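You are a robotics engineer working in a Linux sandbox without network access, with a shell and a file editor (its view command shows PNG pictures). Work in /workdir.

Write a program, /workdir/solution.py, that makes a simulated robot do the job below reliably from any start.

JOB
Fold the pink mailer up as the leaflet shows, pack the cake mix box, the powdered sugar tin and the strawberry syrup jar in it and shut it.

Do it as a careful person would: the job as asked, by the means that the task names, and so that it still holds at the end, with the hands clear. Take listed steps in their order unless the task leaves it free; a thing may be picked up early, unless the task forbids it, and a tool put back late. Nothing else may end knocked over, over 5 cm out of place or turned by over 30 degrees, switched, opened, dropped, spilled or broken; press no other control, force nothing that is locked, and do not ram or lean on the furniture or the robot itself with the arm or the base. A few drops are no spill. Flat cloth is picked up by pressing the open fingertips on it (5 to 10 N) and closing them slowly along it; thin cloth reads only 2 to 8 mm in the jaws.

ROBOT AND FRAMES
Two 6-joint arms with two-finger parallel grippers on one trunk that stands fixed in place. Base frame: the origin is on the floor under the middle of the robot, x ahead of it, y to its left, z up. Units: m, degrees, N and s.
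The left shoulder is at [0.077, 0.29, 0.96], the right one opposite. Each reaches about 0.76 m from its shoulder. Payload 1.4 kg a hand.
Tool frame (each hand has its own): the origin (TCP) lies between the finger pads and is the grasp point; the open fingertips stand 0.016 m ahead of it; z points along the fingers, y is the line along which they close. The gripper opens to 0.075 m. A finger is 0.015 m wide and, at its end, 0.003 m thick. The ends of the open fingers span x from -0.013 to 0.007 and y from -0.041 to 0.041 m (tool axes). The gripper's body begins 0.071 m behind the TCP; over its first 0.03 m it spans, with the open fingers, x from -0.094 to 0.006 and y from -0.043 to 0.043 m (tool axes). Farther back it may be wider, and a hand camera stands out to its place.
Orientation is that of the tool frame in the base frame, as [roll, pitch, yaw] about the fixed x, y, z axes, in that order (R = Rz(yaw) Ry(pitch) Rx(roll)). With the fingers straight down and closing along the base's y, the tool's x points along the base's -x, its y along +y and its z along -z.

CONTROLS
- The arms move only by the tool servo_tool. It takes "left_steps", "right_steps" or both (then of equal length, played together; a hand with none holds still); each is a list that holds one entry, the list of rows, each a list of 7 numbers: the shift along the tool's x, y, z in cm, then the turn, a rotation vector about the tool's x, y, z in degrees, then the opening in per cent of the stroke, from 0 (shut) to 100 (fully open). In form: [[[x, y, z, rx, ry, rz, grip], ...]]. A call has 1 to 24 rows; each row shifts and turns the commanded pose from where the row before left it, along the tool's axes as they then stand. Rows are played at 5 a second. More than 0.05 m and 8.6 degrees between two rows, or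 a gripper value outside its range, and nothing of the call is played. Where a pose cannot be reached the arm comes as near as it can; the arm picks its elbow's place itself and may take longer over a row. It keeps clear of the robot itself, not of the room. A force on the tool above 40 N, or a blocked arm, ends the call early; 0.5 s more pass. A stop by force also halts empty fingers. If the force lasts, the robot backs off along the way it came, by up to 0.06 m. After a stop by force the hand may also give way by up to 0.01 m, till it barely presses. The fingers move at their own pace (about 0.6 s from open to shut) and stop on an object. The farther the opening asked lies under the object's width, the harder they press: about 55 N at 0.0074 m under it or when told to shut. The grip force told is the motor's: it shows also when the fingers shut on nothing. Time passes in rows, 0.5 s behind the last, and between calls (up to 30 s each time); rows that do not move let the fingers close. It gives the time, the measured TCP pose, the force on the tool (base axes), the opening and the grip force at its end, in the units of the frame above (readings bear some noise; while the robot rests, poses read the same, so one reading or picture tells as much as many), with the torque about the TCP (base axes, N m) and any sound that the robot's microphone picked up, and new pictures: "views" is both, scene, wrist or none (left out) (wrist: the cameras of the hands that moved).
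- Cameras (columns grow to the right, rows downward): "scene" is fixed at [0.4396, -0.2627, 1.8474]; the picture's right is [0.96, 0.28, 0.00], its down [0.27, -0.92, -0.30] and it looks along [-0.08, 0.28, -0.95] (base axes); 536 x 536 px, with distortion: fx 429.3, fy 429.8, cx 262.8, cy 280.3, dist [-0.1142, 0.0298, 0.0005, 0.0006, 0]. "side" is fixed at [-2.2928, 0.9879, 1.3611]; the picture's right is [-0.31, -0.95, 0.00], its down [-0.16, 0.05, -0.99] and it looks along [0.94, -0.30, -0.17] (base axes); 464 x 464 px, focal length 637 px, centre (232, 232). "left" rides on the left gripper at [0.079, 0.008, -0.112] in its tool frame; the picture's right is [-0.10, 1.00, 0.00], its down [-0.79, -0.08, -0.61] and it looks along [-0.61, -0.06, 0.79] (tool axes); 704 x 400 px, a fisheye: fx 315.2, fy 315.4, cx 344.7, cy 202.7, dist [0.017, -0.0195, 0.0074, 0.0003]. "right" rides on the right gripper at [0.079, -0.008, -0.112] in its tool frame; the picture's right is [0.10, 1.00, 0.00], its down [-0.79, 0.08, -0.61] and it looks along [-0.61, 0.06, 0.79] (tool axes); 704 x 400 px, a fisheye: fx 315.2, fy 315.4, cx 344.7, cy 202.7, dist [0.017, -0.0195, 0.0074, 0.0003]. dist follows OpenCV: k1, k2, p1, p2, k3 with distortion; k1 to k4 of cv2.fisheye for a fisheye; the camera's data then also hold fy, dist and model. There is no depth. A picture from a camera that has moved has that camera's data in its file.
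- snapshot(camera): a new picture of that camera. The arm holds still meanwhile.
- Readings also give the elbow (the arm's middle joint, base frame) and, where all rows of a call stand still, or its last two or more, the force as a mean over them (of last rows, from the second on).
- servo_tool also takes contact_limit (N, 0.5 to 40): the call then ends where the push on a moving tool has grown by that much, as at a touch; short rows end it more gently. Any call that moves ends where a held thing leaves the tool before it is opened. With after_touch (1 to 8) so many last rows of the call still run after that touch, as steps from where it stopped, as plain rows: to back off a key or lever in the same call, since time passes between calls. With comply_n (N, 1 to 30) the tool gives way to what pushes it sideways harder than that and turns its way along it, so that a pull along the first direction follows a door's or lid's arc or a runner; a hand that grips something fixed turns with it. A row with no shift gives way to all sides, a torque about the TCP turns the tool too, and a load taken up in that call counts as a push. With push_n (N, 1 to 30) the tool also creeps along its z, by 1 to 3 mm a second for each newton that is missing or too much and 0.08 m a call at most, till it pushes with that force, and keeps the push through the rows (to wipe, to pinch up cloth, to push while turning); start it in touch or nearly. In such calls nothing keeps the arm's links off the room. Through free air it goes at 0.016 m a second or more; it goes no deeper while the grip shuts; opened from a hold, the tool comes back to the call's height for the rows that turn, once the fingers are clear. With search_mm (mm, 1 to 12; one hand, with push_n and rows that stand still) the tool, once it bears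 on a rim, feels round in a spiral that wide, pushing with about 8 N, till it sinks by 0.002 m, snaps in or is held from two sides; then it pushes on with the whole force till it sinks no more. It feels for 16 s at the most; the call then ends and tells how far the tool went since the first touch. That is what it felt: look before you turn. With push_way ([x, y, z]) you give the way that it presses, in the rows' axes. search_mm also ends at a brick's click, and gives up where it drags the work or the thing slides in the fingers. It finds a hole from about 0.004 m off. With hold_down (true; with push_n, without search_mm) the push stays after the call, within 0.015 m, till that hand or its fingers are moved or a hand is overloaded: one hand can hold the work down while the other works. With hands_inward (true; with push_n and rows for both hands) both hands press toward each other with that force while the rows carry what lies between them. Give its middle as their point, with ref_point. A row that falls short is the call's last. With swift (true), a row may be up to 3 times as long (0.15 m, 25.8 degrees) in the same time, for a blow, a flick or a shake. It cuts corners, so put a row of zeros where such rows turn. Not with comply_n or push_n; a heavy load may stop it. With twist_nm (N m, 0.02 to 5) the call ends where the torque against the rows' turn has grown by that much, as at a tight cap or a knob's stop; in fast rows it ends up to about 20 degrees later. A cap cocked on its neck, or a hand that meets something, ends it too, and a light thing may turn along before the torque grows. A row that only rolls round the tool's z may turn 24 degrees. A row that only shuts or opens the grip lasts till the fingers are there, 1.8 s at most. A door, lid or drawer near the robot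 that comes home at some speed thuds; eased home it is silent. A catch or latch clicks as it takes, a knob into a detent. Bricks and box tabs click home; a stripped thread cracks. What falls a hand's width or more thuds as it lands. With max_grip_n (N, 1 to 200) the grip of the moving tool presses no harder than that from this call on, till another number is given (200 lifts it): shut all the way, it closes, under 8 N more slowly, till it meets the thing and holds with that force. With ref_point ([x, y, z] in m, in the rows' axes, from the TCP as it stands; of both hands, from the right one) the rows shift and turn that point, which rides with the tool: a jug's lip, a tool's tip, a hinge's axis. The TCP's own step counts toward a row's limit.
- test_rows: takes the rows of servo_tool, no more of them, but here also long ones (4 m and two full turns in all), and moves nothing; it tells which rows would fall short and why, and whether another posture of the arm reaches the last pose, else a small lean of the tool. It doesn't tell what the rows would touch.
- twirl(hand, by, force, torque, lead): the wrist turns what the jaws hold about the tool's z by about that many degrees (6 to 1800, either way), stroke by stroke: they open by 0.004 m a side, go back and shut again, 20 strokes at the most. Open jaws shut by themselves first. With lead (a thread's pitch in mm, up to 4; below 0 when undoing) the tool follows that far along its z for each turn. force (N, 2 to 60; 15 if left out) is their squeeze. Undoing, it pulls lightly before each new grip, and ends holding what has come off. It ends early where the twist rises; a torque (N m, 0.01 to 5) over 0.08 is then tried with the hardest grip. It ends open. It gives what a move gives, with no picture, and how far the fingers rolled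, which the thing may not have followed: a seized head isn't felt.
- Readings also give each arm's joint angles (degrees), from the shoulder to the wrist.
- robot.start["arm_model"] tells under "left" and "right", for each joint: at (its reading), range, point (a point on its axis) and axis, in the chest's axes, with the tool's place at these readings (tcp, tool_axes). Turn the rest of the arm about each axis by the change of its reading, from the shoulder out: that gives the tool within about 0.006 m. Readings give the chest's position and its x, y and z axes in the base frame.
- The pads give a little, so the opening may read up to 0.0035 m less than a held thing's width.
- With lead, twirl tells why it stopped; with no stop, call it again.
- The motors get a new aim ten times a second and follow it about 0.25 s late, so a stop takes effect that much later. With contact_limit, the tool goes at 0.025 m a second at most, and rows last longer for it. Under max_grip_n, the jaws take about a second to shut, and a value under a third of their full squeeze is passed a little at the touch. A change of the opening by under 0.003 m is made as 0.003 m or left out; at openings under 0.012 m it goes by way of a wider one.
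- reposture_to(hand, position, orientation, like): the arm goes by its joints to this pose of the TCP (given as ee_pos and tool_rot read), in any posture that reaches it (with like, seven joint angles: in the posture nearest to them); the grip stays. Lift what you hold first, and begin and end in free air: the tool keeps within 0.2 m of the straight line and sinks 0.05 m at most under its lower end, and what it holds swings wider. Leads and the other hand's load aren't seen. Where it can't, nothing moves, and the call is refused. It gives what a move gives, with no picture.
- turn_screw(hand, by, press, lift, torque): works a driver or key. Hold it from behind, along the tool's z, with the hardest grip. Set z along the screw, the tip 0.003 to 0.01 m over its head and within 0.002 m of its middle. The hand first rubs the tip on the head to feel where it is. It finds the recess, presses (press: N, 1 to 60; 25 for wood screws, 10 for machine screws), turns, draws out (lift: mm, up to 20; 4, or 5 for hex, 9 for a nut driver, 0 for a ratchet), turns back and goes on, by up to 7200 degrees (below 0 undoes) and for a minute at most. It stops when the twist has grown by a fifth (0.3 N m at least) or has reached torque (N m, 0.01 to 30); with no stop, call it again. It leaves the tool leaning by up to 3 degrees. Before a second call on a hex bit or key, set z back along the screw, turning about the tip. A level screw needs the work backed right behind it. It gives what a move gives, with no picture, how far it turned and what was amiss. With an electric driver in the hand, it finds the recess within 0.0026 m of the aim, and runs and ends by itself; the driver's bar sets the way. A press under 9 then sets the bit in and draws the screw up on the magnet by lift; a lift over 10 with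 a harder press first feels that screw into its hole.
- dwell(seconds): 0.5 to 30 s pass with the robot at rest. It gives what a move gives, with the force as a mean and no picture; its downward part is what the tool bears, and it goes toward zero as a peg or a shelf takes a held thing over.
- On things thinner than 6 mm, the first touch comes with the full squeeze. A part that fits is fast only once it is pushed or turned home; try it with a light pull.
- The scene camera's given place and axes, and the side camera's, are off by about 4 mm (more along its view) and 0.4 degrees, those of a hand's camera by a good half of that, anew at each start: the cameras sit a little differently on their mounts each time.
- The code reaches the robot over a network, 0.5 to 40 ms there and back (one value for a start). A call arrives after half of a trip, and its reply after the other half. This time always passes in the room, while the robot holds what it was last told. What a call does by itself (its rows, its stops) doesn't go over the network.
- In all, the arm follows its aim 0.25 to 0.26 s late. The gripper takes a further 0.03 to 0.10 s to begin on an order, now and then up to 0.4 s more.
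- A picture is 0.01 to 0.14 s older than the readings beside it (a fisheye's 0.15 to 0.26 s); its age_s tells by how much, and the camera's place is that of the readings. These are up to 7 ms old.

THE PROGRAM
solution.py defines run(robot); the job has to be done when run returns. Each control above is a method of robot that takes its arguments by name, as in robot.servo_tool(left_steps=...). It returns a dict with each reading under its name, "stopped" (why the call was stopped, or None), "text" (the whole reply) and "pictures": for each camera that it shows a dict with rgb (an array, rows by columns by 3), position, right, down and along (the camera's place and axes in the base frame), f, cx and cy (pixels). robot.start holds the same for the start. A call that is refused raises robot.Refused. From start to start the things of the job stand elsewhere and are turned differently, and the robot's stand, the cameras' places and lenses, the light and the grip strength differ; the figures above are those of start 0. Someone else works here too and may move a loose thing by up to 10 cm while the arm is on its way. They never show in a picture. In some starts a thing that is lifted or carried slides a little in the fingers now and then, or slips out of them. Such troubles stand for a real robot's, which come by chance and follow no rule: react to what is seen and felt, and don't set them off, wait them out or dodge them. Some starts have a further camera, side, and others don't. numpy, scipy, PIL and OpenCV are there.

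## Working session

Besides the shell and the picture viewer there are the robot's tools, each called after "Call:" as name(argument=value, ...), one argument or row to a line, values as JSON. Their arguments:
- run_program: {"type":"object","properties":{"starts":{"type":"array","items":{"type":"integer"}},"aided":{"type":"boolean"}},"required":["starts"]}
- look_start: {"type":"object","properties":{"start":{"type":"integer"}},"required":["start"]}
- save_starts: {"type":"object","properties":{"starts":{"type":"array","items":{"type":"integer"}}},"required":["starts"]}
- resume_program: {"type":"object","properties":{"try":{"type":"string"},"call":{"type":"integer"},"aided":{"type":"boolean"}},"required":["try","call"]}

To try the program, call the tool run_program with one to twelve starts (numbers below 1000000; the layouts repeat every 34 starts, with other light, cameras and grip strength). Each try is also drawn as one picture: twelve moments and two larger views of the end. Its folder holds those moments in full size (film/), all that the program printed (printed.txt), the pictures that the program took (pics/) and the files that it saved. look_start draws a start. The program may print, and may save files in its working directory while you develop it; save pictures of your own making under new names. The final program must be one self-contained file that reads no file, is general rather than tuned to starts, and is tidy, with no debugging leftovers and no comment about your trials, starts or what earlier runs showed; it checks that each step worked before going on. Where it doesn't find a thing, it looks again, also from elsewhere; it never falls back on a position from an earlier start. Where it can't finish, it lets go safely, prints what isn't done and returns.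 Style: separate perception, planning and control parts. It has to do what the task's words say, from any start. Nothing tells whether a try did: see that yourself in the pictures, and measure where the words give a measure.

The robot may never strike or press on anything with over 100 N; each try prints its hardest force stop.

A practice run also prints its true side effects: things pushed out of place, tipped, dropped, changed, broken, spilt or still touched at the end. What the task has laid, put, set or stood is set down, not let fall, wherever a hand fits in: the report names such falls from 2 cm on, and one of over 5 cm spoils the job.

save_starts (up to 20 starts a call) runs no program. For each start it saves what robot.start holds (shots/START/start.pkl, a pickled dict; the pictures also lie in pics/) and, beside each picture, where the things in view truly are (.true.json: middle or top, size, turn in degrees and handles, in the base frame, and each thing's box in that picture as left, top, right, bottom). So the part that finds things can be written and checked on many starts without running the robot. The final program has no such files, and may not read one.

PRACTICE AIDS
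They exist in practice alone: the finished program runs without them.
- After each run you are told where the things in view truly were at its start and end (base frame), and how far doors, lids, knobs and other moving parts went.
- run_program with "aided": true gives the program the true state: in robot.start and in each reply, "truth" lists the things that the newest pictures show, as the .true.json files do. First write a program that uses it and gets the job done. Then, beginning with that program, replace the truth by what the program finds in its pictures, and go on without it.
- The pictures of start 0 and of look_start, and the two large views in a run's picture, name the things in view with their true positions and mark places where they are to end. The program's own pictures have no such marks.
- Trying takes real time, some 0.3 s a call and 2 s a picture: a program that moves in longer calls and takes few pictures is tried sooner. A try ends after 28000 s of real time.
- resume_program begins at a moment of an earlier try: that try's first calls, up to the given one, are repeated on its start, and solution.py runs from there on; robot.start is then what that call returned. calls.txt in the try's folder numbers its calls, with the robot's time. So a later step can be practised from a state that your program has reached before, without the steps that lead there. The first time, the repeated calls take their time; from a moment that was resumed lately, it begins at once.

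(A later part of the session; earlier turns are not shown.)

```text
truly, parts that move: pink mailer front wall turns from 90 (shut) to 0 (open) degrees: 0 at the start, 0 to 158 on the way, 91.7 at the end; pink mailer left outer wall turns from 90 (shut) to 0 (open) degrees: 0 at the start, 0 to 2.9 on the way, -0 at the end; pink mailer left front ear turns from 90 (shut) to 0 (open) degrees: -0 at the start, -52.6 to 171.8 on the way, 91.2 at the end; pink mailer right front ear turns from 90 (shut) to 0 (open) degrees: -0 at the start, -52.6 to 172 on the way, 93.9 at the end; pink mailer back wall turns from 90 (shut) to 0 (open) degrees: -0 at the start, -0.1 to 92.1 on the way, 38.8 at the end; pink mailer left wall top turns from 90 (shut) to 0 (open) degrees: 0 at the start, -0.2 to 0.7 on the way, 0 at the end; pink mailer left back ear turns from 90 (shut) to 0 (open) degrees: 0 at the start, 0 to 163 on the way, 67 at the end; pink mailer left inner wall turns from 90 (shut) to 0 (open) degrees: 0 at the start, 0 to 48.3 on the way, 19 at the end

start 0: the program ran to its end; ended at 279 s after 304 calls; force stops 0; side effects: kit board was pushed out of place; picture: runs/083_start0/film.png
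truly, at the start (base frame, m): pink mailer middle [0.259, 0.184, 0.741], turned -20.0 degrees; cake mix box middle [0.602, -0.23, 0.766], turned -155.0 degrees; pink mailer inside top [0.26, 0.188, 0.743], turned -20.0 degrees; powdered sugar tin middle [0.583, -0.141, 0.766], turned -170.0 degrees; strawberry syrup jar middle [0.524, -0.075, 0.773], turned -158.0 degrees; pink mailer right outer wall middle [0.395, 0.134, 0.741], turned to 0.0 degrees (shut 90.0, open 0.0); pink mailer front wall middle [0.224, 0.088, 0.741], turned to 0.0 degrees (shut 90.0, open 0.0); pink mailer right front ear middle [0.351, 0.042, 0.741], turned to -0.0 degrees (shut 90.0, open 0.0); pink mailer right wall top middle [0.433, 0.12, 0.741], turned to 0.0 degrees (shut 90.0, open 0.0); pink mailer back wall middle [0.295, 0.281, 0.741], turned to -0.0 degrees (shut 90.0, open 0.0); pink mailer right back ear middle [0.421, 0.233, 0.741], turned to 0.0 degrees (shut 90.0, open 0.0); pink mailer right inner wall middle [0.469, 0.107, 0.741], turned to 0.0 degrees (shut 90.0, open 0.0); pink mailer left outer wall middle [0.123, 0.234, 0.741], turned to 0.0 degrees (shut 90.0, open 0.0); pink mailer left front ear middle [0.097, 0.135, 0.741], turned to -0.0 degrees (shut 90.0, open 0.0); pink mailer left back ear middle [0.167, 0.326, 0.741], turned to 0.0 degrees (shut 90.0, open 0.0); pink mailer lid middle [0.329, 0.376, 0.741], turned to 0.0 degrees (shut 90.0, open 0.0)
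truly, at the end (base frame, m): pink mailer middle [0.256, 0.19, 0.742], turned -21.0 degrees; cake mix box middle [0.609, -0.293, 0.766], turned -153.0 degrees; pink mailer inside top [0.258, 0.194, 0.743], turned -21.0 degrees; powdered sugar tin middle [0.586, -0.205, 0.766], turned -168.0 degrees; strawberry syrup jar middle [0.525, -0.141, 0.773], turned -156.0 degrees; pink mailer left lid wing middle [0.214, 0.427, 0.742], turned to 0.0 degrees (shut 90.0, open 0.0); pink mailer lid middle [0.33, 0.381, 0.742], turned to 0.0 degrees (shut 90.0, open 0.0); pink mailer back wall middle [0.293, 0.287, 0.742], turned to -0.0 degrees (shut 90.0, open 0.0); pink mailer left back ear middle [0.167, 0.334, 0.742], turned to 0.0 degrees (shut 90.0, open 0.0); pink mailer tuck flap middle [0.365, 0.473, 0.742], turned to -0.0 degrees (shut 90.0, open 0.0); pink mailer right lid wing middle [0.446, 0.337, 0.742], turned to 0.0 degrees (shut 90.0, open 0.0); pink mailer left outer wall middle [0.121, 0.242, 0.742], turned to 0.0 degrees (shut 90.0, open 0.0); pink mailer right back ear middle [0.419, 0.237, 0.742], turned to 0.0 degrees (shut 90.0, open 0.0); pink mailer left inner wall middle [0.047, 0.271, 0.742], turned to 0.0 degrees (shut 90.0, open 0.0); mailer leaflet middle [0.578, 0.512, 0.873], turned -51.0 degrees; pink mailer right outer wall middle [0.392, 0.138, 0.742], turned to 0.0 degrees (shut 90.0, open 0.0)
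truly, parts that move: pink mailer right outer wall turns from 90 (shut) to 0 (open) degrees: 0 at the start, 0 to 0 on the way, 0 at the end; pink mailer front wall turns from 90 (shut) to 0 (open) degrees: 0 at the start, 0 to 0 on the way, 0 at the end; pink mailer right front ear turns from 90 (shut) to 0 (open) degrees: -0 at the start, -0 to -0 on the way, 0 at the end; pink mailer right wall top turns from 90 (shut) to 0 (open) degrees: 0 at the start, -0.4 to 0.2 on the way, -0.4 at the end; pink mailer back wall turns from 90 (shut) to 0 (open) degrees: -0 at the start, -0 to -0 on the way, -0 at the end; pink mailer right back ear turns from 90 (shut) to 0 (open) degrees: 0 at the start, 0 to 0 on the way, 0 at the end; pink mailer right inner wall turns from 90 (shut) to 0 (open) degrees: 0 at the start, 0 to 47.7 on the way, 17.6 at the end; pink mailer left outer wall turns from 90 (shut) to 0 (open) degrees: 0 at the start, 0 to 0 on the way, 0 at the end

start 15: the program ran to its end; ended at 1010 s after 998 calls; force stops 1, the hardest at 40 N; side effects: none; picture: runs/083_start15/film.png
truly, at the start (base frame, m): pink mailer middle [0.286, -0.096, 0.741], turned -125.0 degrees; cake mix box middle [0.467, -0.643, 0.766], turned -139.0 degrees; pink mailer inside top [0.289, -0.098, 0.743], turned -125.0 degrees; powdered sugar tin middle [0.423, -0.562, 0.766], turned -154.0 degrees; strawberry syrup jar middle [0.349, -0.515, 0.773], turned -142.0 degrees; pink mailer front wall middle [0.202, -0.037, 0.741], turned to 0.0 degrees (shut 90.0, open 0.0); pink mailer left front ear middle [0.28, 0.073, 0.741], turned to -0.0 degrees (shut 90.0, open 0.0); pink mailer left outer wall middle [0.369, 0.023, 0.741], turned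 to 0.0 degrees (shut 90.0, open 0.0); pink mailer left wall top middle [0.392, 0.056, 0.741], turned to 0.0 degrees (shut 90.0, open 0.0); pink mailer back wall middle [0.371, -0.155, 0.741], turned to -0.0 degrees (shut 90.0, open 0.0); pink mailer left back ear middle [0.447, -0.043, 0.741], turned to 0.0 degrees (shut 90.0, open 0.0); pink mailer right front ear middle [0.126, -0.148, 0.741], turned to -0.0 degrees (shut 90.0, open 0.0); pink mailer right outer wall middle [0.203, -0.215, 0.741], turned to 0.0 degrees (shut 90.0, open 0.0); pink mailer left inner wall middle [0.414, 0.088, 0.741], turned to 0.0 degrees (shut 90.0, open 0.0); pink mailer right wall top middle [0.181, -0.247, 0.741], turned to 0.0 degrees (shut 90.0, open 0.0); pink mailer right back ear middle [0.292, -0.265, 0.741], turned to 0.0 degrees (shut 90.0, open 0.0)
truly, at the end (base frame, m): pink mailer middle [0.388, -0.085, 0.741], turned -93.0 degrees; cake mix box middle [0.467, -0.643, 0.766], turned -139.0 degrees; pink mailer inside top [0.392, -0.085, 0.743], turned -93.0 degrees; powdered sugar tin middle [0.423, -0.562, 0.766], turned -154.0 degrees; strawberry syrup jar middle [0.349, -0.515, 0.773], turned -142.0 degrees; pink mailer right inner wall middle [0.377, -0.303, 0.773], turned to 21.6 degrees (shut 90.0, open 0.0); pink mailer right lid wing middle [0.457, -0.213, 0.88], turned to -1.3 degrees (shut 90.0, open 0.0); pink mailer right wall top middle [0.379, -0.269, 0.754], turned to -0.2 degrees (shut 90.0, open 0.0); pink mailer right front ear middle [0.345, -0.188, 0.778], turned to 90.1 degrees (shut 90.0, open 0.0); pink mailer right outer wall middle [0.381, -0.229, 0.748], turned to 9.6 degrees (shut 90.0, open 0.0); pink mailer right back ear middle [0.421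, -0.196, 0.778], turned to 82.3 degrees (shut 90.0, open 0.0); small goods board middle [0.415, -0.575, 0.746], turned -142.0 degrees; dish towel middle [0.531, 0.448, 0.769], its own corners [[0.631, 0.372, 0.741], [0.493, 0.446, 0.741], [0.379, 0.434, 0.747], [0.63, 0.44, 0.786]], 16% lying open; pink mailer tuck flap middle [0.47, -0.089, 0.977], turned to 0.0 degrees (shut 90.0, open 0.0); pink mailer front wall middle [0.32, -0.082, 0.778], turned to 88.1 degrees (shut 90.0, open 0.0); pink mailer lid middle [0.463, -0.089, 0.879], turned to -1.5 degrees (shut 90.0, open 0.0)
truly, parts that move: pink mailer front wall turns from 90 (shut) to 0 (open) degrees: 0 at the start, 0 to 148.2 on the way, 88.1 at the end; pink mailer left front ear turns from 90 (shut) to 0 (open) degrees: -0 at the start, -26.6 to 172 on the way, 89.6 at the end; pink mailer left outer wall turns from 90 (shut) to 0 (open) degrees: 0 at the start, -0.2 to 90.4 on the way, 89.7 at the end; pink mailer left wall top turns from 90 (shut) to 0 (open) degrees: 0 at the start, -1.6 to 81 on the way, 79 at the end; pink mailer back wall turns from 90 (shut) to 0 (open) degrees: -0 at the start, -0.9 to 92.1 on the way, 87.1 at the end; pink mailer left back ear turns from 90 (shut) to 0 (open) degrees: 0 at the start, 0 to 159.6 on the way, 89.6 at the end; pink mailer right front ear turns from 90 (shut) to 0 (open) degrees: -0 at the start, -25 to 171.9 on the way, 90.1 at the end; pink mailer right outer wall turns from 90 (shut) to 0 (open) degrees: 0 at the start, 0 to 35.5 on the way, 9.6 at the end

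start 30: the program ran to its end; ended at 661 s after 728 calls; force stops 2, the hardest at 49 N; side effects: none; picture: runs/083_start30/film.png
truly, at the start (base frame, m): pink mailer middle [0.355, 0.043, 0.741], turned -58.0 degrees; cake mix box middle [0.681, -0.319, 0.766], turned -163.0 degrees; pink mailer inside top [0.358, 0.045, 0.743], turned -58.0 degrees; powdered sugar tin middle [0.673, -0.228, 0.766], turned -178.0 degrees; strawberry syrup jar middle [0.623, -0.155, 0.773], turned -166.0 degrees; pink mailer left outer wall middle [0.279, 0.166, 0.741], turned to 0.0 degrees (shut 90.0, open 0.0); pink mailer front wall middle [0.268, -0.011, 0.741], turned to 0.0 degrees (shut 90.0, open 0.0); pink mailer back wall middle [0.443, 0.097, 0.741], turned to -0.0 degrees (shut 90.0, open 0.0); pink mailer left front ear middle [0.197, 0.104, 0.741], turned to -0.0 degrees (shut 90.0, open 0.0); pink mailer left wall top middle [0.257, 0.2, 0.741], turned to 0.0 degrees (shut 90.0, open 0.0); pink mailer left back ear middle [0.37, 0.211, 0.741], turned to 0.0 degrees (shut 90.0, open 0.0); pink mailer left inner wall middle [0.237, 0.233, 0.741], turned to 0.0 degrees (shut 90.0, open 0.0); pink mailer right front ear middle [0.34, -0.126, 0.741], turned to -0.0 degrees (shut 90.0, open 0.0); pink mailer right outer wall middle [0.432, -0.08, 0.741], turned to 0.0 degrees (shut 90.0, open 0.0); pink mailer lid middle [0.529, 0.151, 0.741], turned to 0.0 degrees (shut 90.0, open 0.0); pink mailer right back ear middle [0.513, -0.018, 0.741], turned to 0.0 degrees (shut 90.0, open 0.0)
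truly, at the end (base frame, m): pink mailer middle [0.408, 0.046, 0.741], turned -99.0 degrees; cake mix box middle [0.681, -0.319, 0.766], turned -163.0 degrees; pink mailer inside top [0.412, 0.045, 0.743], turned -99.0 degrees; powdered sugar tin middle [0.673, -0.228, 0.766], turned -178.0 degrees; strawberry syrup jar middle [0.623, -0.155, 0.773], turned -166.0 degrees; pink mailer left inner wall middle [0.429, 0.18, 0.83], turned to 75.1 degrees (shut 90.0, open 0.0); pink mailer left wall top middle [0.432, 0.201, 0.8], turned to 5.7 degrees (shut 90.0, open 0.0); pink mailer left front ear middle [0.388, 0.154, 0.776], turned to 91.7 degrees (shut 90.0, open 0.0); pink mailer left lid wing middle [0.494, 0.159, 0.88], turned to -1.4 degrees (shut 90.0, open 0.0); pink mailer left outer wall middle [0.428, 0.176, 0.77], turned to 50.0 degrees (shut 90.0, open 0.0); dish towel middle [0.094, 0.657, 0.769], its own corners [[0.218, 0.674, 0.741], [0.069, 0.629, 0.741], [-0.003, 0.54, 0.747], [0.17, 0.721, 0.786]], 16% lying open; pink mailer right lid wing middle [0.455, -0.088, 0.88], turned to 0.0 degrees (shut 90.0, open 0.0); pink mailer left back ear middle [0.46, 0.143, 0.777], turned to 91.7 degrees (shut 90.0, open 0.0); pink mailer right wall top middle [0.392, -0.058, 0.814], turned to 92.4 degrees (shut 90.0, open 0.0); pink mailer right front ear middle [0.356, -0.053, 0.776], turned to 89.7 degrees (shut 90.0, open 0.0); pink mailer front wall middle [0.343, 0.056, 0.778], turned to 91.0 degrees (shut 90.0, open 0.0)
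truly, parts that move: pink mailer left outer wall turns from 90 (shut) to 0 (open) degrees: 0 at the start, 0 to 90.4 on the way, 50 at the end; pink mailer front wall turns from 90 (shut) to 0 (open) degrees: 0 at the start, 0 to 151.1 on the way, 91 at the end; pink mailer back wall turns from 90 (shut) to 0 (open) degrees: -0 at the start, -0.2 to 92 on the way, 90 at the end; pink mailer left front ear turns from 90 (shut) to 0 (open) degrees: -0 at the start, -33.2 to 171.7 on the way, 91.7 at the end; pink mailer left wall top turns from 90 (shut) to 0 (open) degrees: 0 at the start, -3.7 to 28 on the way, 5.7 at the end; pink mailer left back ear turns from 90 (shut) to 0 (open) degrees: 0 at the start, 0 to 172 on the way, 91.7 at the end; pink mailer left inner wall turns from 90 (shut) to 0 (open) degrees: 0 at the start, 0 to 134.9 on the way, 75.1 at the end; pink mailer right front ear turns from 90 (shut) to 0 (open) degrees: -0 at the start, -33.2 to 172 on the way, 89.7 at the end

start 3: the program ran to its end; ended at 910 s after 899 calls; force stops 0; side effects: none; picture: runs/083_start3/film.png
truly, at the start (base frame, m): pink mailer middle [0.352, 0.011, 0.741], turned -45.0 degrees; cake mix box middle [0.658, -0.267, 0.766], turned 175.0 degrees; pink mailer inside top [0.354, 0.014, 0.743], turned -45.0 degrees; powdered sugar tin middle [0.686, -0.18, 0.766], turned 160.0 degrees; strawberry syrup jar middle [0.668, -0.094, 0.773], turned 172.0 degrees; pink mailer left outer wall middle [0.249, 0.113, 0.741], turned to 0.0 degrees (shut 90.0, open 0.0); pink mailer left front ear middle [0.184, 0.034, 0.741], turned to -0.0 degrees (shut 90.0, open 0.0); pink mailer left wall top middle [0.221, 0.141, 0.741], turned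 to 0.0 degrees (shut 90.0, open 0.0); pink mailer front wall middle [0.279, -0.062, 0.741], turned to 0.0 degrees (shut 90.0, open 0.0); pink mailer left back ear middle [0.328, 0.178, 0.741], turned to 0.0 degrees (shut 90.0, open 0.0); pink mailer left inner wall middle [0.193, 0.169, 0.741], turned to 0.0 degrees (shut 90.0, open 0.0); pink mailer right front ear middle [0.376, -0.156, 0.741], turned to -0.0 degrees (shut 90.0, open 0.0); pink mailer back wall middle [0.424, 0.084, 0.741], turned to -0.0 degrees (shut 90.0, open 0.0); pink mailer right outer wall middle [0.454, -0.091, 0.741], turned to 0.0 degrees (shut 90.0, open 0.0); pink mailer right wall top middle [0.483, -0.119, 0.741], turned to 0.0 degrees (shut 90.0, open 0.0); pink mailer left lid wing middle [0.408, 0.244, 0.741], turned to 0.0 degrees (shut 90.0, open 0.0)
truly, at the end (base frame, m): pink mailer middle [0.388, -0.037, 0.741], turned -89.0 degrees; cake mix box middle [0.394, -0.003, 0.757], turned -179.0 degrees; pink mailer inside top [0.392, -0.037, 0.743], turned -89.0 degrees; powdered sugar tin middle [0.425, -0.069, 0.757], turned 108.0 degrees; strawberry syrup jar middle [0.364, -0.075, 0.764], turned -21.0 degrees; pink mailer right wall top middle [0.389, -0.142, 0.815], turned to 79.0 degrees (shut 90.0, open 0.0); pink mailer right front ear middle [0.352, -0.142, 0.777], turned to 89.6 degrees (shut 90.0, open 0.0); pink mailer right outer wall middle [0.389, -0.145, 0.778], turned to 89.7 degrees (shut 90.0, open 0.0); pink mailer right inner wall middle [0.389, -0.138, 0.78], turned to 100.3 degrees (shut 90.0, open 0.0); pink mailer right lid wing middle [0.39, -0.134, 0.785], turned to 89.2 degrees (shut 90.0, open 0.0); pink mailer right back ear middle [0.425,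 -0.142, 0.776], turned to 89.6 degrees (shut 90.0, open 0.0); pink mailer left wall top middle [0.387, 0.068, 0.815], turned to 80.5 degrees (shut 90.0, open 0.0); pink mailer left front ear middle [0.35, 0.068, 0.777], turned to 89.6 degrees (shut 90.0, open 0.0); pink mailer left outer wall middle [0.387, 0.072, 0.778], turned to 89.7 degrees (shut 90.0, open 0.0); pink mailer left inner wall middle [0.387, 0.064, 0.78], turned to 98.8 degrees (shut 90.0, open 0.0); pink mailer left lid wing middle [0.388, 0.06, 0.785], turned to 89.2 degrees (shut 90.0, open 0.0)
truly, parts that move: pink mailer left outer wall turns from 90 (shut) to 0 (open) degrees: 0 at the start, 0 to 90.4 on the way, 89.7 at the end; pink mailer left front ear turns from 90 (shut) to 0 (open) degrees: -0 at the start, -32.9 to 171.3 on the way, 89.6 at the end; pink mailer left wall top turns from 90 (shut) to 0 (open) degrees: 0 at the start, -0.7 to 81.2 on the way, 80.5 at the end; pink mailer front wall turns from 90 (shut) to 0 (open) degrees: 0 at the start, 0 to 151.1 on the way, 89.3 at the end; pink mailer left back ear turns from 90 (shut) to 0 (open) degrees: 0 at the start, 0 to 167.5 on the way, 89.6 at the end; pink mailer left inner wall turns from 90 (shut) to 0 (open) degrees: 0 at the start, 0 to 138.2 on the way, 98.8 at the end; pink mailer right front ear turns from 90 (shut) to 0 (open) degrees: -0 at the start, -32.9 to 172 on the way, 89.6 at the end; pink mailer back wall turns from 90 (shut) to 0 (open) degrees: -0 at the start, -0.2 to 92 on the way, 91 at the end

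start 12: the program ran to its end; ended at 929 s after 880 calls; force stops 0; side effects: none; picture: runs/083_start12/film.png
truly, at the start (base frame, m): pink mailer middle [0.308, 0.157, 0.741], turned -114.0 degrees; cake mix box middle [0.571, -0.21, 0.766], turned -106.0 degrees; pink mailer inside top [0.312, 0.156, 0.743], turned -114.0 degrees; powdered sugar tin middle [0.491, -0.166, 0.766], turned -121.0 degrees; strawberry syrup jar middle [0.403, -0.167, 0.773], turned -109.0 degrees; pink mailer right outer wall middle [0.249, 0.025, 0.741], turned to 0.0 degrees (shut 90.0, open 0.0); pink mailer right front ear middle [0.16, 0.075, 0.741], turned to -0.0 degrees (shut 90.0, open 0.0); pink mailer right wall top middle [0.233, -0.012, 0.741], turned to 0.0 degrees (shut 90.0, open 0.0); pink mailer front wall middle [0.214, 0.199, 0.741], turned to 0.0 degrees (shut 90.0, open 0.0); pink mailer right back ear middle [0.346, -0.007, 0.741], turned to 0.0 degrees (shut 90.0, open 0.0); pink mailer back wall middle [0.403, 0.116, 0.741], turned to -0.0 degrees (shut 90.0, open 0.0); pink mailer right inner wall middle [0.217, -0.048, 0.741], turned to 0.0 degrees (shut 90.0, open 0.0); pink mailer right lid wing middle [0.445, -0.04, 0.741], turned to 0.0 degrees (shut 90.0, open 0.0); small goods board middle [0.491, -0.182, 0.746], turned -109.0 degrees; pink mailer left outer wall middle [0.367, 0.29, 0.741], turned to 0.0 degrees (shut 90.0, open 0.0); pink mailer left front ear middle [0.27, 0.322, 0.741], turned to -0.0 degrees (shut 90.0, open 0.0)
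truly, at the end (base frame, m): pink mailer middle [0.389, 0.097, 0.741], turned -88.0 degrees; cake mix box middle [0.571, -0.21, 0.766], turned -106.0 degrees; pink mailer inside top [0.393, 0.097, 0.743], turned -88.0 degrees; powdered sugar tin middle [0.491, -0.166, 0.766], turned -121.0 degrees; strawberry syrup jar middle [0.369, 0.062, 0.764], turned -55.0 degrees; pink mailer left lid wing middle [0.454, 0.225, 0.88], turned to 0.0 degrees (shut 90.0, open 0.0); pink mailer left wall top middle [0.385, 0.202, 0.815], turned to 87.7 degrees (shut 90.0, open 0.0); pink mailer left front ear middle [0.348, 0.201, 0.777], turned to 89.6 degrees (shut 90.0, open 0.0); pink mailer left outer wall middle [0.385, 0.206, 0.778], turned to 89.6 degrees (shut 90.0, open 0.0); pink mailer left inner wall middle [0.385, 0.199, 0.779], turned to 91.7 degrees (shut 90.0, open 0.0); pink mailer left back ear middle [0.422, 0.204, 0.777], turned to 89.6 degrees (shut 90.0, open 0.0); pink mailer tuck flap middle [0.462, 0.1, 0.977], turned to 0.0 degrees (shut 90.0, open 0.0); pink mailer front wall middle [0.322, 0.095, 0.778], turned to 89.0 degrees (shut 90.0, open 0.0); pink mailer lid middle [0.459, 0.1, 0.879], turned to -0.6 degrees (shut 90.0, open 0.0); small goods board middle [0.491, -0.182, 0.746], turned -109.0 degrees; pink mailer back wall middle [0.456, 0.1, 0.778], turned to 88.9 degrees (shut 90.0, open 0.0)
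truly, parts that move: pink mailer right outer wall turns from 90 (shut) to 0 (open) degrees: 0 at the start, -0.1 to 90.4 on the way, 89.7 at the end; pink mailer right front ear turns from 90 (shut) to 0 (open) degrees: -0 at the start, -32.1 to 172 on the way, 89.6 at the end; pink mailer right wall top turns from 90 (shut) to 0 (open) degrees: 0 at the start, -0.2 to 83.1 on the way, 79.7 at the end; pink mailer front wall turns from 90 (shut) to 0 (open) degrees: 0 at the start, 0 to 150.8 on the way, 89 at the end; pink mailer right back ear turns from 90 (shut) to 0 (open) degrees: 0 at the start, 0 to 166 on the way, 89.6 at the end; pink mailer back wall turns from 90 (shut) to 0 (open) degrees: -0 at the start, -0.1 to 92 on the way, 88.9 at the end; pink mailer right inner wall turns from 90 (shut) to 0 (open) degrees: 0 at the start, 0 to 140.3 on the way, 99.7 at the end; pink mailer right lid wing turns from 90 (shut) to 0 (open) degrees: 0 at the start, 0 to 0 on the way, 0 at the end

start 17: the program ran to its end; ended at 693 s after 692 calls; force stops 0; side effects: kit board was pushed out of place; kit sugar is still touched; picture: runs/083_start17/film.png
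truly, at the start (base frame, m): pink mailer middle [0.308, 0.098, 0.741], turned -67.0 degrees; cake mix box middle [0.693, -0.195, 0.766], turned 166.0 degrees; pink mailer inside top [0.312, 0.1, 0.743], turned -67.0 degrees; powdered sugar tin middle [0.733, -0.113, 0.766], turned 151.0 degrees; strawberry syrup jar middle [0.729, -0.025, 0.773], turned 163.0 degrees; pink mailer left outer wall middle [0.252, 0.232, 0.741], turned to 0.0 degrees (shut 90.0, open 0.0); pink mailer back wall middle [0.403, 0.138, 0.741], turned to -0.0 degrees (shut 90.0, open 0.0); pink mailer left back ear middle [0.35, 0.262, 0.741], turned to 0.0 degrees (shut 90.0, open 0.0); pink mailer front wall middle [0.213, 0.059, 0.741], turned to 0.0 degrees (shut 90.0, open 0.0); pink mailer left wall top middle [0.237, 0.269, 0.741], turned to 0.0 degrees (shut 90.0, open 0.0); pink mailer left front ear middle [0.162, 0.184, 0.741], turned to -0.0 degrees (shut 90.0, open 0.0); pink mailer left inner wall middle [0.222, 0.305, 0.741], turned to 0.0 degrees (shut 90.0, open 0.0); pink mailer right outer wall middle [0.364, -0.035, 0.741], turned to 0.0 degrees (shut 90.0, open 0.0); pink mailer lid middle [0.497, 0.177, 0.741], turned to 0.0 degrees (shut 90.0, open 0.0); pink mailer right back ear middle [0.454, 0.013, 0.741], turned to 0.0 degrees (shut 90.0, open 0.0); pink mailer left lid wing middle [0.45, 0.292, 0.741], turned to 0.0 degrees (shut 90.0, open 0.0)
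truly, at the end (base frame, m): pink mailer middle [0.388, 0.053, 0.741], turned -92.0 degrees; cake mix box middle [0.399, 0.081, 0.757], turned 178.0 degrees; pink mailer inside top [0.392, 0.052, 0.743], turned -92.0 degrees; powdered sugar tin middle [0.664, -0.139, 0.766], turned 150.0 degrees; strawberry syrup jar middle [0.661, -0.049, 0.773], turned 162.0 degrees; small goods board middle [0.648, -0.137, 0.746], turned 162.0 degrees; pink mailer right lid wing middle [0.453, -0.074, 0.88], turned to 0.1 degrees (shut 90.0, open 0.0); pink mailer right back ear middle [0.421, -0.054, 0.777], turned to 89.6 degrees (shut 90.0, open 0.0); pink mailer back wall middle [0.455, 0.05, 0.778], turned to 89.0 degrees (shut 90.0, open 0.0); pink mailer right outer wall middle [0.384, -0.056, 0.778], turned to 89.7 degrees (shut 90.0, open 0.0); pink mailer right inner wall middle [0.384, -0.049, 0.78], turned to 100.4 degrees (shut 90.0, open 0.0); pink mailer right wall top middle [0.384, -0.052, 0.815], turned to 78.9 degrees (shut 90.0, open 0.0); pink mailer lid middle [0.457, 0.05, 0.879], turned to -0.3 degrees (shut 90.0, open 0.0); pink mailer right front ear middle [0.347, -0.051, 0.777], turned to 89.6 degrees (shut 90.0, open 0.0); pink mailer left lid wing middle [0.462, 0.175, 0.88], turned to 0.1 degrees (shut 90.0, open 0.0); pink mailer left wall top middle [0.392, 0.158, 0.814], turned to 92.8 degrees (shut 90.0, open 0.0)
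truly, parts that move: pink mailer left outer wall turns from 90 (shut) to 0 (open) degrees: 0 at the start, 0 to 90.4 on the way, 89.6 at the end; pink mailer back wall turns from 90 (shut) to 0 (open) degrees: -0 at the start, -0.1 to 92 on the way, 89 at the end; pink mailer left back ear turns from 90 (shut) to 0 (open) degrees: 0 at the start, 0 to 163.8 on the way, 89.6 at the end; pink mailer front wall turns from 90 (shut) to 0 (open) degrees: 0 at the start, 0 to 153.6 on the way, 89 at the end; pink mailer left wall top turns from 90 (shut) to 0 (open) degrees: 0 at the start, -0.5 to 93.5 on the way, 92.8 at the end; pink mailer left front ear turns from 90 (shut) to 0 (open) degrees: -0 at the start, -39.9 to 172 on the way, 89.6 at the end; pink mailer left inner wall turns from 90 (shut) to 0 (open) degrees: 0 at the start, 0 to 108.6 on the way, 86.6 at the end; pink mailer right outer wall turns from 90 (shut) to 0 (open) degrees: 0 at the start, -0.1 to 90.4 on the way, 89.7 at the end

start 28: the program ran to its end; ended at 574 s after 596 calls; force stops 0; side effects: none; picture: runs/083_start28/film.png
truly, at the start (base frame, m): pink mailer middle [0.364, 0.195, 0.741], turned -72.0 degrees; cake mix box middle [0.721, -0.126, 0.766], turned -109.0 degrees; pink mailer inside top [0.367, 0.196, 0.743], turned -72.0 degrees; powdered sugar tin middle [0.643, -0.078, 0.766], turned -124.0 degrees; strawberry syrup jar middle [0.555, -0.075, 0.773], turned -112.0 degrees; pink mailer front wall middle [0.266, 0.164, 0.741], turned to 0.0 degrees (shut 90.0, open 0.0); pink mailer back wall middle [0.462, 0.226, 0.741], turned to -0.0 degrees (shut 90.0, open 0.0); pink mailer left outer wall middle [0.32, 0.333, 0.741], turned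 to 0.0 degrees (shut 90.0, open 0.0); pink mailer left front ear middle [0.226, 0.293, 0.741], turned to -0.0 degrees (shut 90.0, open 0.0); pink mailer right outer wall middle [0.407, 0.057, 0.741], turned to 0.0 degrees (shut 90.0, open 0.0); pink mailer left back ear middle [0.42, 0.354, 0.741], turned to 0.0 degrees (shut 90.0, open 0.0); pink mailer left wall top middle [0.308, 0.371, 0.741], turned to 0.0 degrees (shut 90.0, open 0.0); pink mailer right front ear middle [0.307, 0.035, 0.741], turned to -0.0 degrees (shut 90.0, open 0.0); pink mailer right back ear middle [0.501, 0.097, 0.741], turned to 0.0 degrees (shut 90.0, open 0.0); pink mailer right wall top middle [0.419, 0.018, 0.741], turned to 0.0 degrees (shut 90.0, open 0.0); pink mailer left inner wall middle [0.296, 0.409, 0.741], turned to 0.0 degrees (shut 90.0, open 0.0)
truly, at the end (base frame, m): pink mailer middle [0.37, 0.247, 0.742], turned -97.0 degrees; cake mix box middle [0.721, -0.126, 0.766], turned -109.0 degrees; pink mailer inside top [0.374, 0.246, 0.743], turned -97.0 degrees; powdered sugar tin middle [0.643, -0.078, 0.766], turned -124.0 degrees; strawberry syrup jar middle [0.555, -0.075, 0.773], turned -112.0 degrees; pink mailer left front ear middle [0.348, 0.354, 0.776], turned to 91.6 degrees (shut 90.0, open 0.0); pink mailer front wall middle [0.304, 0.255, 0.778], turned to 91.4 degrees (shut 90.0, open 0.0); pink mailer left outer wall middle [0.388, 0.39, 0.742], turned to 0.0 degrees (shut 90.0, open 0.0); pink mailer left inner wall middle [0.398, 0.467, 0.752], turned to 17.4 degrees (shut 90.0, open 0.0); pink mailer left wall top middle [0.393, 0.43, 0.742], turned to 0.0 degrees (shut 90.0, open 0.0); pink mailer left back ear middle [0.459, 0.349, 0.786],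 turned to 74.7 degrees (shut 90.0, open 0.0); pink mailer right front ear middle [0.321, 0.147, 0.776], turned to 89.5 degrees (shut 90.0, open 0.0); pink mailer left lid wing middle [0.559, 0.348, 0.827], turned to 0.1 degrees (shut 90.0, open 0.0); pink mailer back wall middle [0.464, 0.234, 0.764], turned to 38.4 degrees (shut 90.0, open 0.0); pink mailer right inner wall middle [0.35, 0.099, 0.833], turned to 63.9 degrees (shut 90.0, open 0.0); pink mailer lid middle [0.543, 0.224, 0.827], turned to -0.3 degrees (shut 90.0, open 0.0)
truly, parts that move: pink mailer front wall turns from 90 (shut) to 0 (open) degrees: 0 at the start, 0 to 156.6 on the way, 91.4 at the end; pink mailer back wall turns from 90 (shut) to 0 (open) degrees: -0 at the start, -0.1 to 92 on the way, 38.4 at the end; pink mailer left outer wall turns from 90 (shut) to 0 (open) degrees: 0 at the start, 0 to 0.5 on the way, 0 at the end; pink mailer left front ear turns from 90 (shut) to 0 (open) degrees: -0 at the start, -61.7 to 172 on the way, 91.6 at the end; pink mailer right outer wall turns from 90 (shut) to 0 (open) degrees: 0 at the start, 0 to 89.9 on the way, 47 at the end; pink mailer left back ear turns from 90 (shut) to 0 (open) degrees: 0 at the start, 0 to 164.2 on the way, 74.7 at the end; pink mailer left wall top turns from 90 (shut) to 0 (open) degrees: 0 at the start, -0.2 to 3.8 on the way, 0 at the end; pink mailer right front ear turns from 90 (shut) to 0 (open) degrees: -0 at the start, -61.7 to 169.5 on the way, 89.5 at the end
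```

```bash
cd /workdir && tools/sum 083; cat runs/083_start3/printed.txt | tail -5
```

```text
### 083_start0
0@0 1@49 A move broke off: a pose is out of reach
A move broke off: a pose is out of reach
2@120 A move broke off: a pose is out of reach
A move broke off: a pose is out of reach
 -126A move broke off: the hands do not reach there
A move broke off: a pose is out of reach
A move broke off: a pose is out of reach
 -160A move broke off: the hands do not reach there
A move broke off: a pose is out of reach
A move broke off: a pose is out of reach
 -194A move broke off: the hands do not reach there
A move broke off: a pose is out of reach
A move broke off: a pose is out of reach
 -228A move broke off: the hands do not reach there
A move broke off: a pose is out of reach
A move broke off: a pose is out of reach
 -262A move broke off: the hands do not reach there
A move broke off: a pose is out of reach
A move broke off: a pose is out of reach
 -296A move broke off: the hands do not reach there
Stopped: the inner does not stay folded. Not done: creasing a side, raising the front wall, folding a back ear in, folding a front
END t=279 M(256,190,-20.8) r.in=18
### 083_start12
0@0 1@50 2@76 3@104 4@355 5@504 6@550 A move broke off: a pose is out of reach
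7@621 8@647 9@675 10@729 !! 801.9  arm can't take that pose from this posture; short by 0.0 m and 3.0 degrees)
11@807 12@840 A move broke off: no free route for the arms
A move broke off: no free route for the arms
A move broke off: no free route for the arms
A move broke off: no free route for the arms
A move broke off: no free route for the arms
A move broke off: no free route for the arms
A move broke off: no free route for the arms
A move broke off: no free route for the arms
A move broke off: no free route for the arms
A move broke off: no free route for the arms
Stopped: the tin could not be packed. Not done: packing the goods, folding a wing, shutting the lid, putting the board back
END t=929 M(389,97,-87.8) r.ou=90 r.frea=90 r.ri=80 fr=89 r.baea=90 ba=89 r.in=100 l.ou=90 l.frea=90 l.ri=88 l.baea=90 l.in=92
### 083_start15
0@0 1@49 2@91 3@124 !! 172.8 row 4 (right hand): F 40 N 
4@308    053 FAILED 053r:91/111 054l:1/115 ba-3 li+3 r.baea-3 | 
   057 FAILED 057r:101/110 058l:3/115 ba-3 li+3 | 
5@372 6@428 A move broke off: a pose is out of reach
A move broke off: a pose is out of reach
   082 FAILED 082r:126/130 083l:0/144 | 
   086 FAILED 086r:129/133 087l:0/147 | 
   090 FAILED 090r:123/127 091l:0/146 r.baea+3 | 
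   094 FAILED 094r:118/124 095l:0/149 | 
7@621 8@655 9@795 10@855 A move broke off: a hand is caught on something
A move broke off: a hand is caught on something
A move broke off: a hand is caught on something
A move broke off: a hand is caught on something
Stopped: the tabs of a side do not click in. Not done: rolling a side in, packing the goods, folding a wing, shutting the lid, put
END t=1010 M(388,-85,-92.9) fr=88 l.frea=90 l.ou=90 l.ri=79 ba=87 l.baea=90 r.frea=90 r.ou=10 l.in=100 r.baea=82 r.in=22
### 083_start17
0@0 1@54 2@85 3@113 4@212 5@268 6@320 7@396 8@424 9@455 10@498 11@581 12@653 ValueError: list.remove(x): x not in list
END t=693 M(388,53,-92.1) l.ou=90 ba=89 l.baea=90 fr=89 l.ri=93 l.frea=90 l.in=87 r.ou=90 r.baea=90 r.in=100 r.frea=90 r.ri=79
### 083_start23
0@0 1@48 2@113 3@141 4@258 5@340 6@387 7@419 8@448 9@479 10@531 11@605 12@672 13@714 ValueError: list.remove(x): x not in list
END t=749 M(385,103,-86.7) l.frea=90 fr=89 l.ou=90 l.ri=93 l.in=86 l.baea=90 ba=89 r.frea=90 r.ou=90 r.ri=80 r.baea=90 r.in=100
### 083_start24
0@0 1@45 2@104 3@130 4@274 5@338 6@387 7@420 8@445 9@474 A move broke off: a hand is caught on something
A move broke off: a hand is caught on something
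A move broke off: a hand is caught on something
A move broke off: a hand is caught on something
Stopped: the tabs of a side do not click in. Not done: rolling a side in, packing the goods, folding a wing, shutting the lid, put
END t=600 M(434,96,-67.3) fr=92 l.frea=91 r.frea=94 ba=39 l.baea=67 l.in=19 r.ou=50 r.in=65 li=-3 r.baea=89
### 083_start28
0@0 1@50 2@77 3@104 4@178 5@257 6@308 7@373 A move broke off: a pose is out of reach
8@431 9@463 A move broke off: a hand is caught on something
A move broke off: a hand is caught on something
A move broke off: a hand is caught on something
A move broke off: a hand is caught on something
Stopped: the tabs of a side do not click in. Not done: rolling a side in, packing the goods, folding a wing, shutting the lid, put
END t=574 M(370,247,-97.4) fr=91 ba=38 l.frea=92 r.ou=47 l.baea=75 r.frea=90 r.baea=87 l.in=17 r.in=64
### 083_start3
0@0 1@46 2@89 3@119 4@195 5@245 6@291 7@393 8@416 9@446 10@484 11@577 12@615 13@655 14@735 15@790 16@839 17@905 END t=910 M(388,-37,-89.5) l.ou=90 l.frea=90 l.ri=80 fr=89 l.baea=90 l.in=99 r.frea=90 ba=91 r.ou=90 r.ri=79 l.wi=89 li=91 r.in=10
### 083_start30
0@0 1@46 2@73 3@103 4@193 5@274 6@327 7@386 8@418 9@450 10@500 A move broke off: a hand is caught on something
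A move broke off: a hand is caught on something
!! 616.5 row 2 (left hand): F 49 N 
!! 647.5 row 2 (left hand): F 40 N 
Stopped: the tabs of a side do not click in. Not done: rolling a side in, packing the goods, folding a wing, shutting the lid, put
END t=661 M(408,46,-98.6) l.ou=50 fr=91 ba=90 l.frea=92 l.ri=6 l.baea=92 l.in=75 r.frea=90 r.ou=90 r.baea=90 r.ri=92 r.in=87
### 083_start9
0@0 1@57 2@91 3@116 4@326 5@402 6@453 7@634 A move broke off: a pose is out of reach
8@717 9@747 A move broke off: a hand is caught on something
A move broke off: a hand is caught on something
A move broke off: a hand is caught on something
A move broke off: a hand is caught on something
Stopped: the tabs of a side do not click in. Not done: rolling a side in, packing the goods, folding a wing, shutting the lid, put
END t=883 M(381,138,-84.1) ba=38 l.baea=69 fr=85 l.frea=92 r.baea=90 r.ou=49 l.in=18 r.in=66 r.frea=92
```

```bash
cd /workdir && for s in 9 24 28; do echo "#### $s"; awk '/^== 8 /{f=1} f' runs/083_start$s/log.txt | awk '{print substr($0,1,170)} /broke off/{n++; if(n>=1) exit}' ; done
```

```text
#### 9
== 8 raise_back[] t=717 call 631 cpu 138
 -631  crankL 0.20 (-105,102,44) cam-90 lean(0,24)
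     gripped  L e(0,2,0) F(-1,-2,0) w2 | l.baea=90
     cranked  L e(2,13,5) F(0,-2,7) w2 | M(369,132,-91) ba=62 l.baea=73
     stop  L e(-3,-14,-12) F(0,-1,11) w3 | ba=92
   117  c(-31,9,-6) fr-3 l.baea-6 | ba=87
== 9 lock_side[] t=747 call 666 cpu 144
 -666  rollR 0.72 (263,0,5) cam-98 lean(35,-25)
   118  fr-3 l.baea-6 | 
       x(0,0,0)  R e(-1,1,2) F(2,0,-1) w10 | r.ou=32 r.ri=11 r.in=43
       x(0,1,-1)  R e(-1,0,4) F(2,-1,0) w30 | r.ou=52 r.in=41
       x(0,0,-2)  R e(-5,3,6) F(2,-1,1) w52 | r.ou=68 r.ri=9 r.in=38
       x(0,0,-1)  R e(-5,1,3) F(2,-1,2) w55 | r.ou=81
       x(0,-1,0)  R e(-5,-1,0) F(2,-1,2) w61 | r.ou=90
       x(0,-2,0)  R e(-5,-2,0) F(0,-1,4) w61 | r.ri=14 r.in=54
       x(0,-2,1)  R e(5,-2,-5) F(1,-2,3) w61 | r.ou=84 r.in=90
       x(0,-1,-1)  R e(7,-2,1) F(1,-2,6) w42 | r.frea=101 r.ri=11 r.in=104
       x(1,-1,-2)  R e(-6,-2,7) F(0,-3,8) w35 | r.frea=115 r.ou=90
       x(3,0,-3)  R e(-7,-6,15) F(4,-5,14) w33 | r.baea=91 r.in=107
A move broke off: a hand is caught on something
#### 24
== 8 raise_back[] t=445 call 452 cpu 75
 -452  crankL 0.45 (-105,103,44) cam-90 lean(0,15)
     gripped  L e(0,4,0) F(-1,-4,1) w2 | l.baea=89
     cranked  L e(-1,7,5) F(0,-2,5) w2 | M(400,79,-85) ba=55 l.baea=71
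     stop  L e(-3,-13,-6) F(-2,-2,15) w3 | ba=92
   076  c(-23,3,-4) l.baea-3 | ba=87
== 9 lock_side[] t=474 call 485 cpu 81
 -485  rollR 1.00 (263,0,7) cam-98 lean(35,-25)
   077  l.baea-3 | 
       x(1,0,-1)  R e(-2,-3,2) F(2,-2,-1) w9 | r.ou=32 r.ri=11 r.in=41
       x(1,0,-1)  R e(-3,-3,2) F(3,-1,0) w30 | r.ou=51 r.in=42
       x(1,0,-1)  R e(-3,0,2) F(2,-1,0) w52 | r.baea=87 r.ou=69 r.ri=8 r.in=35
       x(1,0,-1)  R e(-4,0,2) F(1,-3,2) w55 | r.ou=82
       x(1,-2,-1)  R e(-5,-2,-1) F(3,-2,2) w61 | r.baea=90 r.ou=90 r.ri=10 r.in=38
       x(1,-2,0)  R e(-4,-2,0) F(0,-2,4) w61 | r.ri=14 r.in=51
       x(1,-2,0)  R e(2,-2,-3) F(1,-1,4) w61 | r.ou=86 r.in=83
       x(1,-1,-1)  R e(4,-2,0) F(1,-2,6) w42 | r.frea=109 r.ri=12 r.in=103
       x(3,-1,-3)  R e(-6,-4,7) F(1,-5,9) w35 | r.frea=116 r.ou=90
       x(3,0,-3)  R e(-8,-5,15) F(3,-8,15) w32 | r.baea=103 r.in=105
A move broke off: a hand is caught on something
#### 28
== 8 raise_back[] t=431 call 408 cpu 80
 -408  crankL 0.47 (-105,103,44) cam-90 lean(0,21)
     gripped  L e(0,6,3) F(-1,0,0) w2 | l.baea=89
     cranked  L e(-2,9,7) F(1,-3,7) w2 | M(380,245,-97) ba=56 l.baea=73
     stop  L e(-3,-13,-5) F(-2,0,10) w3 | ba=92 l.frea=95 l.baea=77
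   072  c(-28,10,-8) d(-14,4,2) l.baea-8 | ba=87 l.frea=92
== 9 lock_side[] t=463 call 447 cpu 87
 -447  rollR 0.78 (268,-12,4) cam-94 lean(28,-18)
   073  l.baea-8 | 
       x(0,0,0)  R e(-6,3,6) F(2,1,0) w10 | r.ou=31 r.ri=12 r.in=46
       x(0,0,-1)  R e(-4,3,6) F(3,0,1) w29 | r.ou=49
       x(0,0,-2)  R e(-4,1,6) F(3,-1,0) w52 | r.ou=63 r.in=44
       x(0,-1,-2)  R e(-8,1,7) F(3,1,2) w55 | r.ou=69 r.in=55
       x(-1,-2,0)  R e(-7,1,-2) F(3,0,1) w58 | r.ou=71 r.in=73
       x(-1,-2,1)  R e(10,0,-14) F(3,-1,2) w61 | r.ou=62 r.in=103
       x(-1,-1,1)  R e(12,0,-4) F(2,0,4) w62 | 
       x(-1,0,0)  R e(4,1,4) F(2,0,6) w42 | r.frea=111 r.ou=78 r.in=105
       x(0,0,-2)  R e(-1,-4,13) F(5,-2,7) w36 | r.frea=120 r.ou=83 r.ri=6 r.in=109
A move broke off: a hand is caught on something
```

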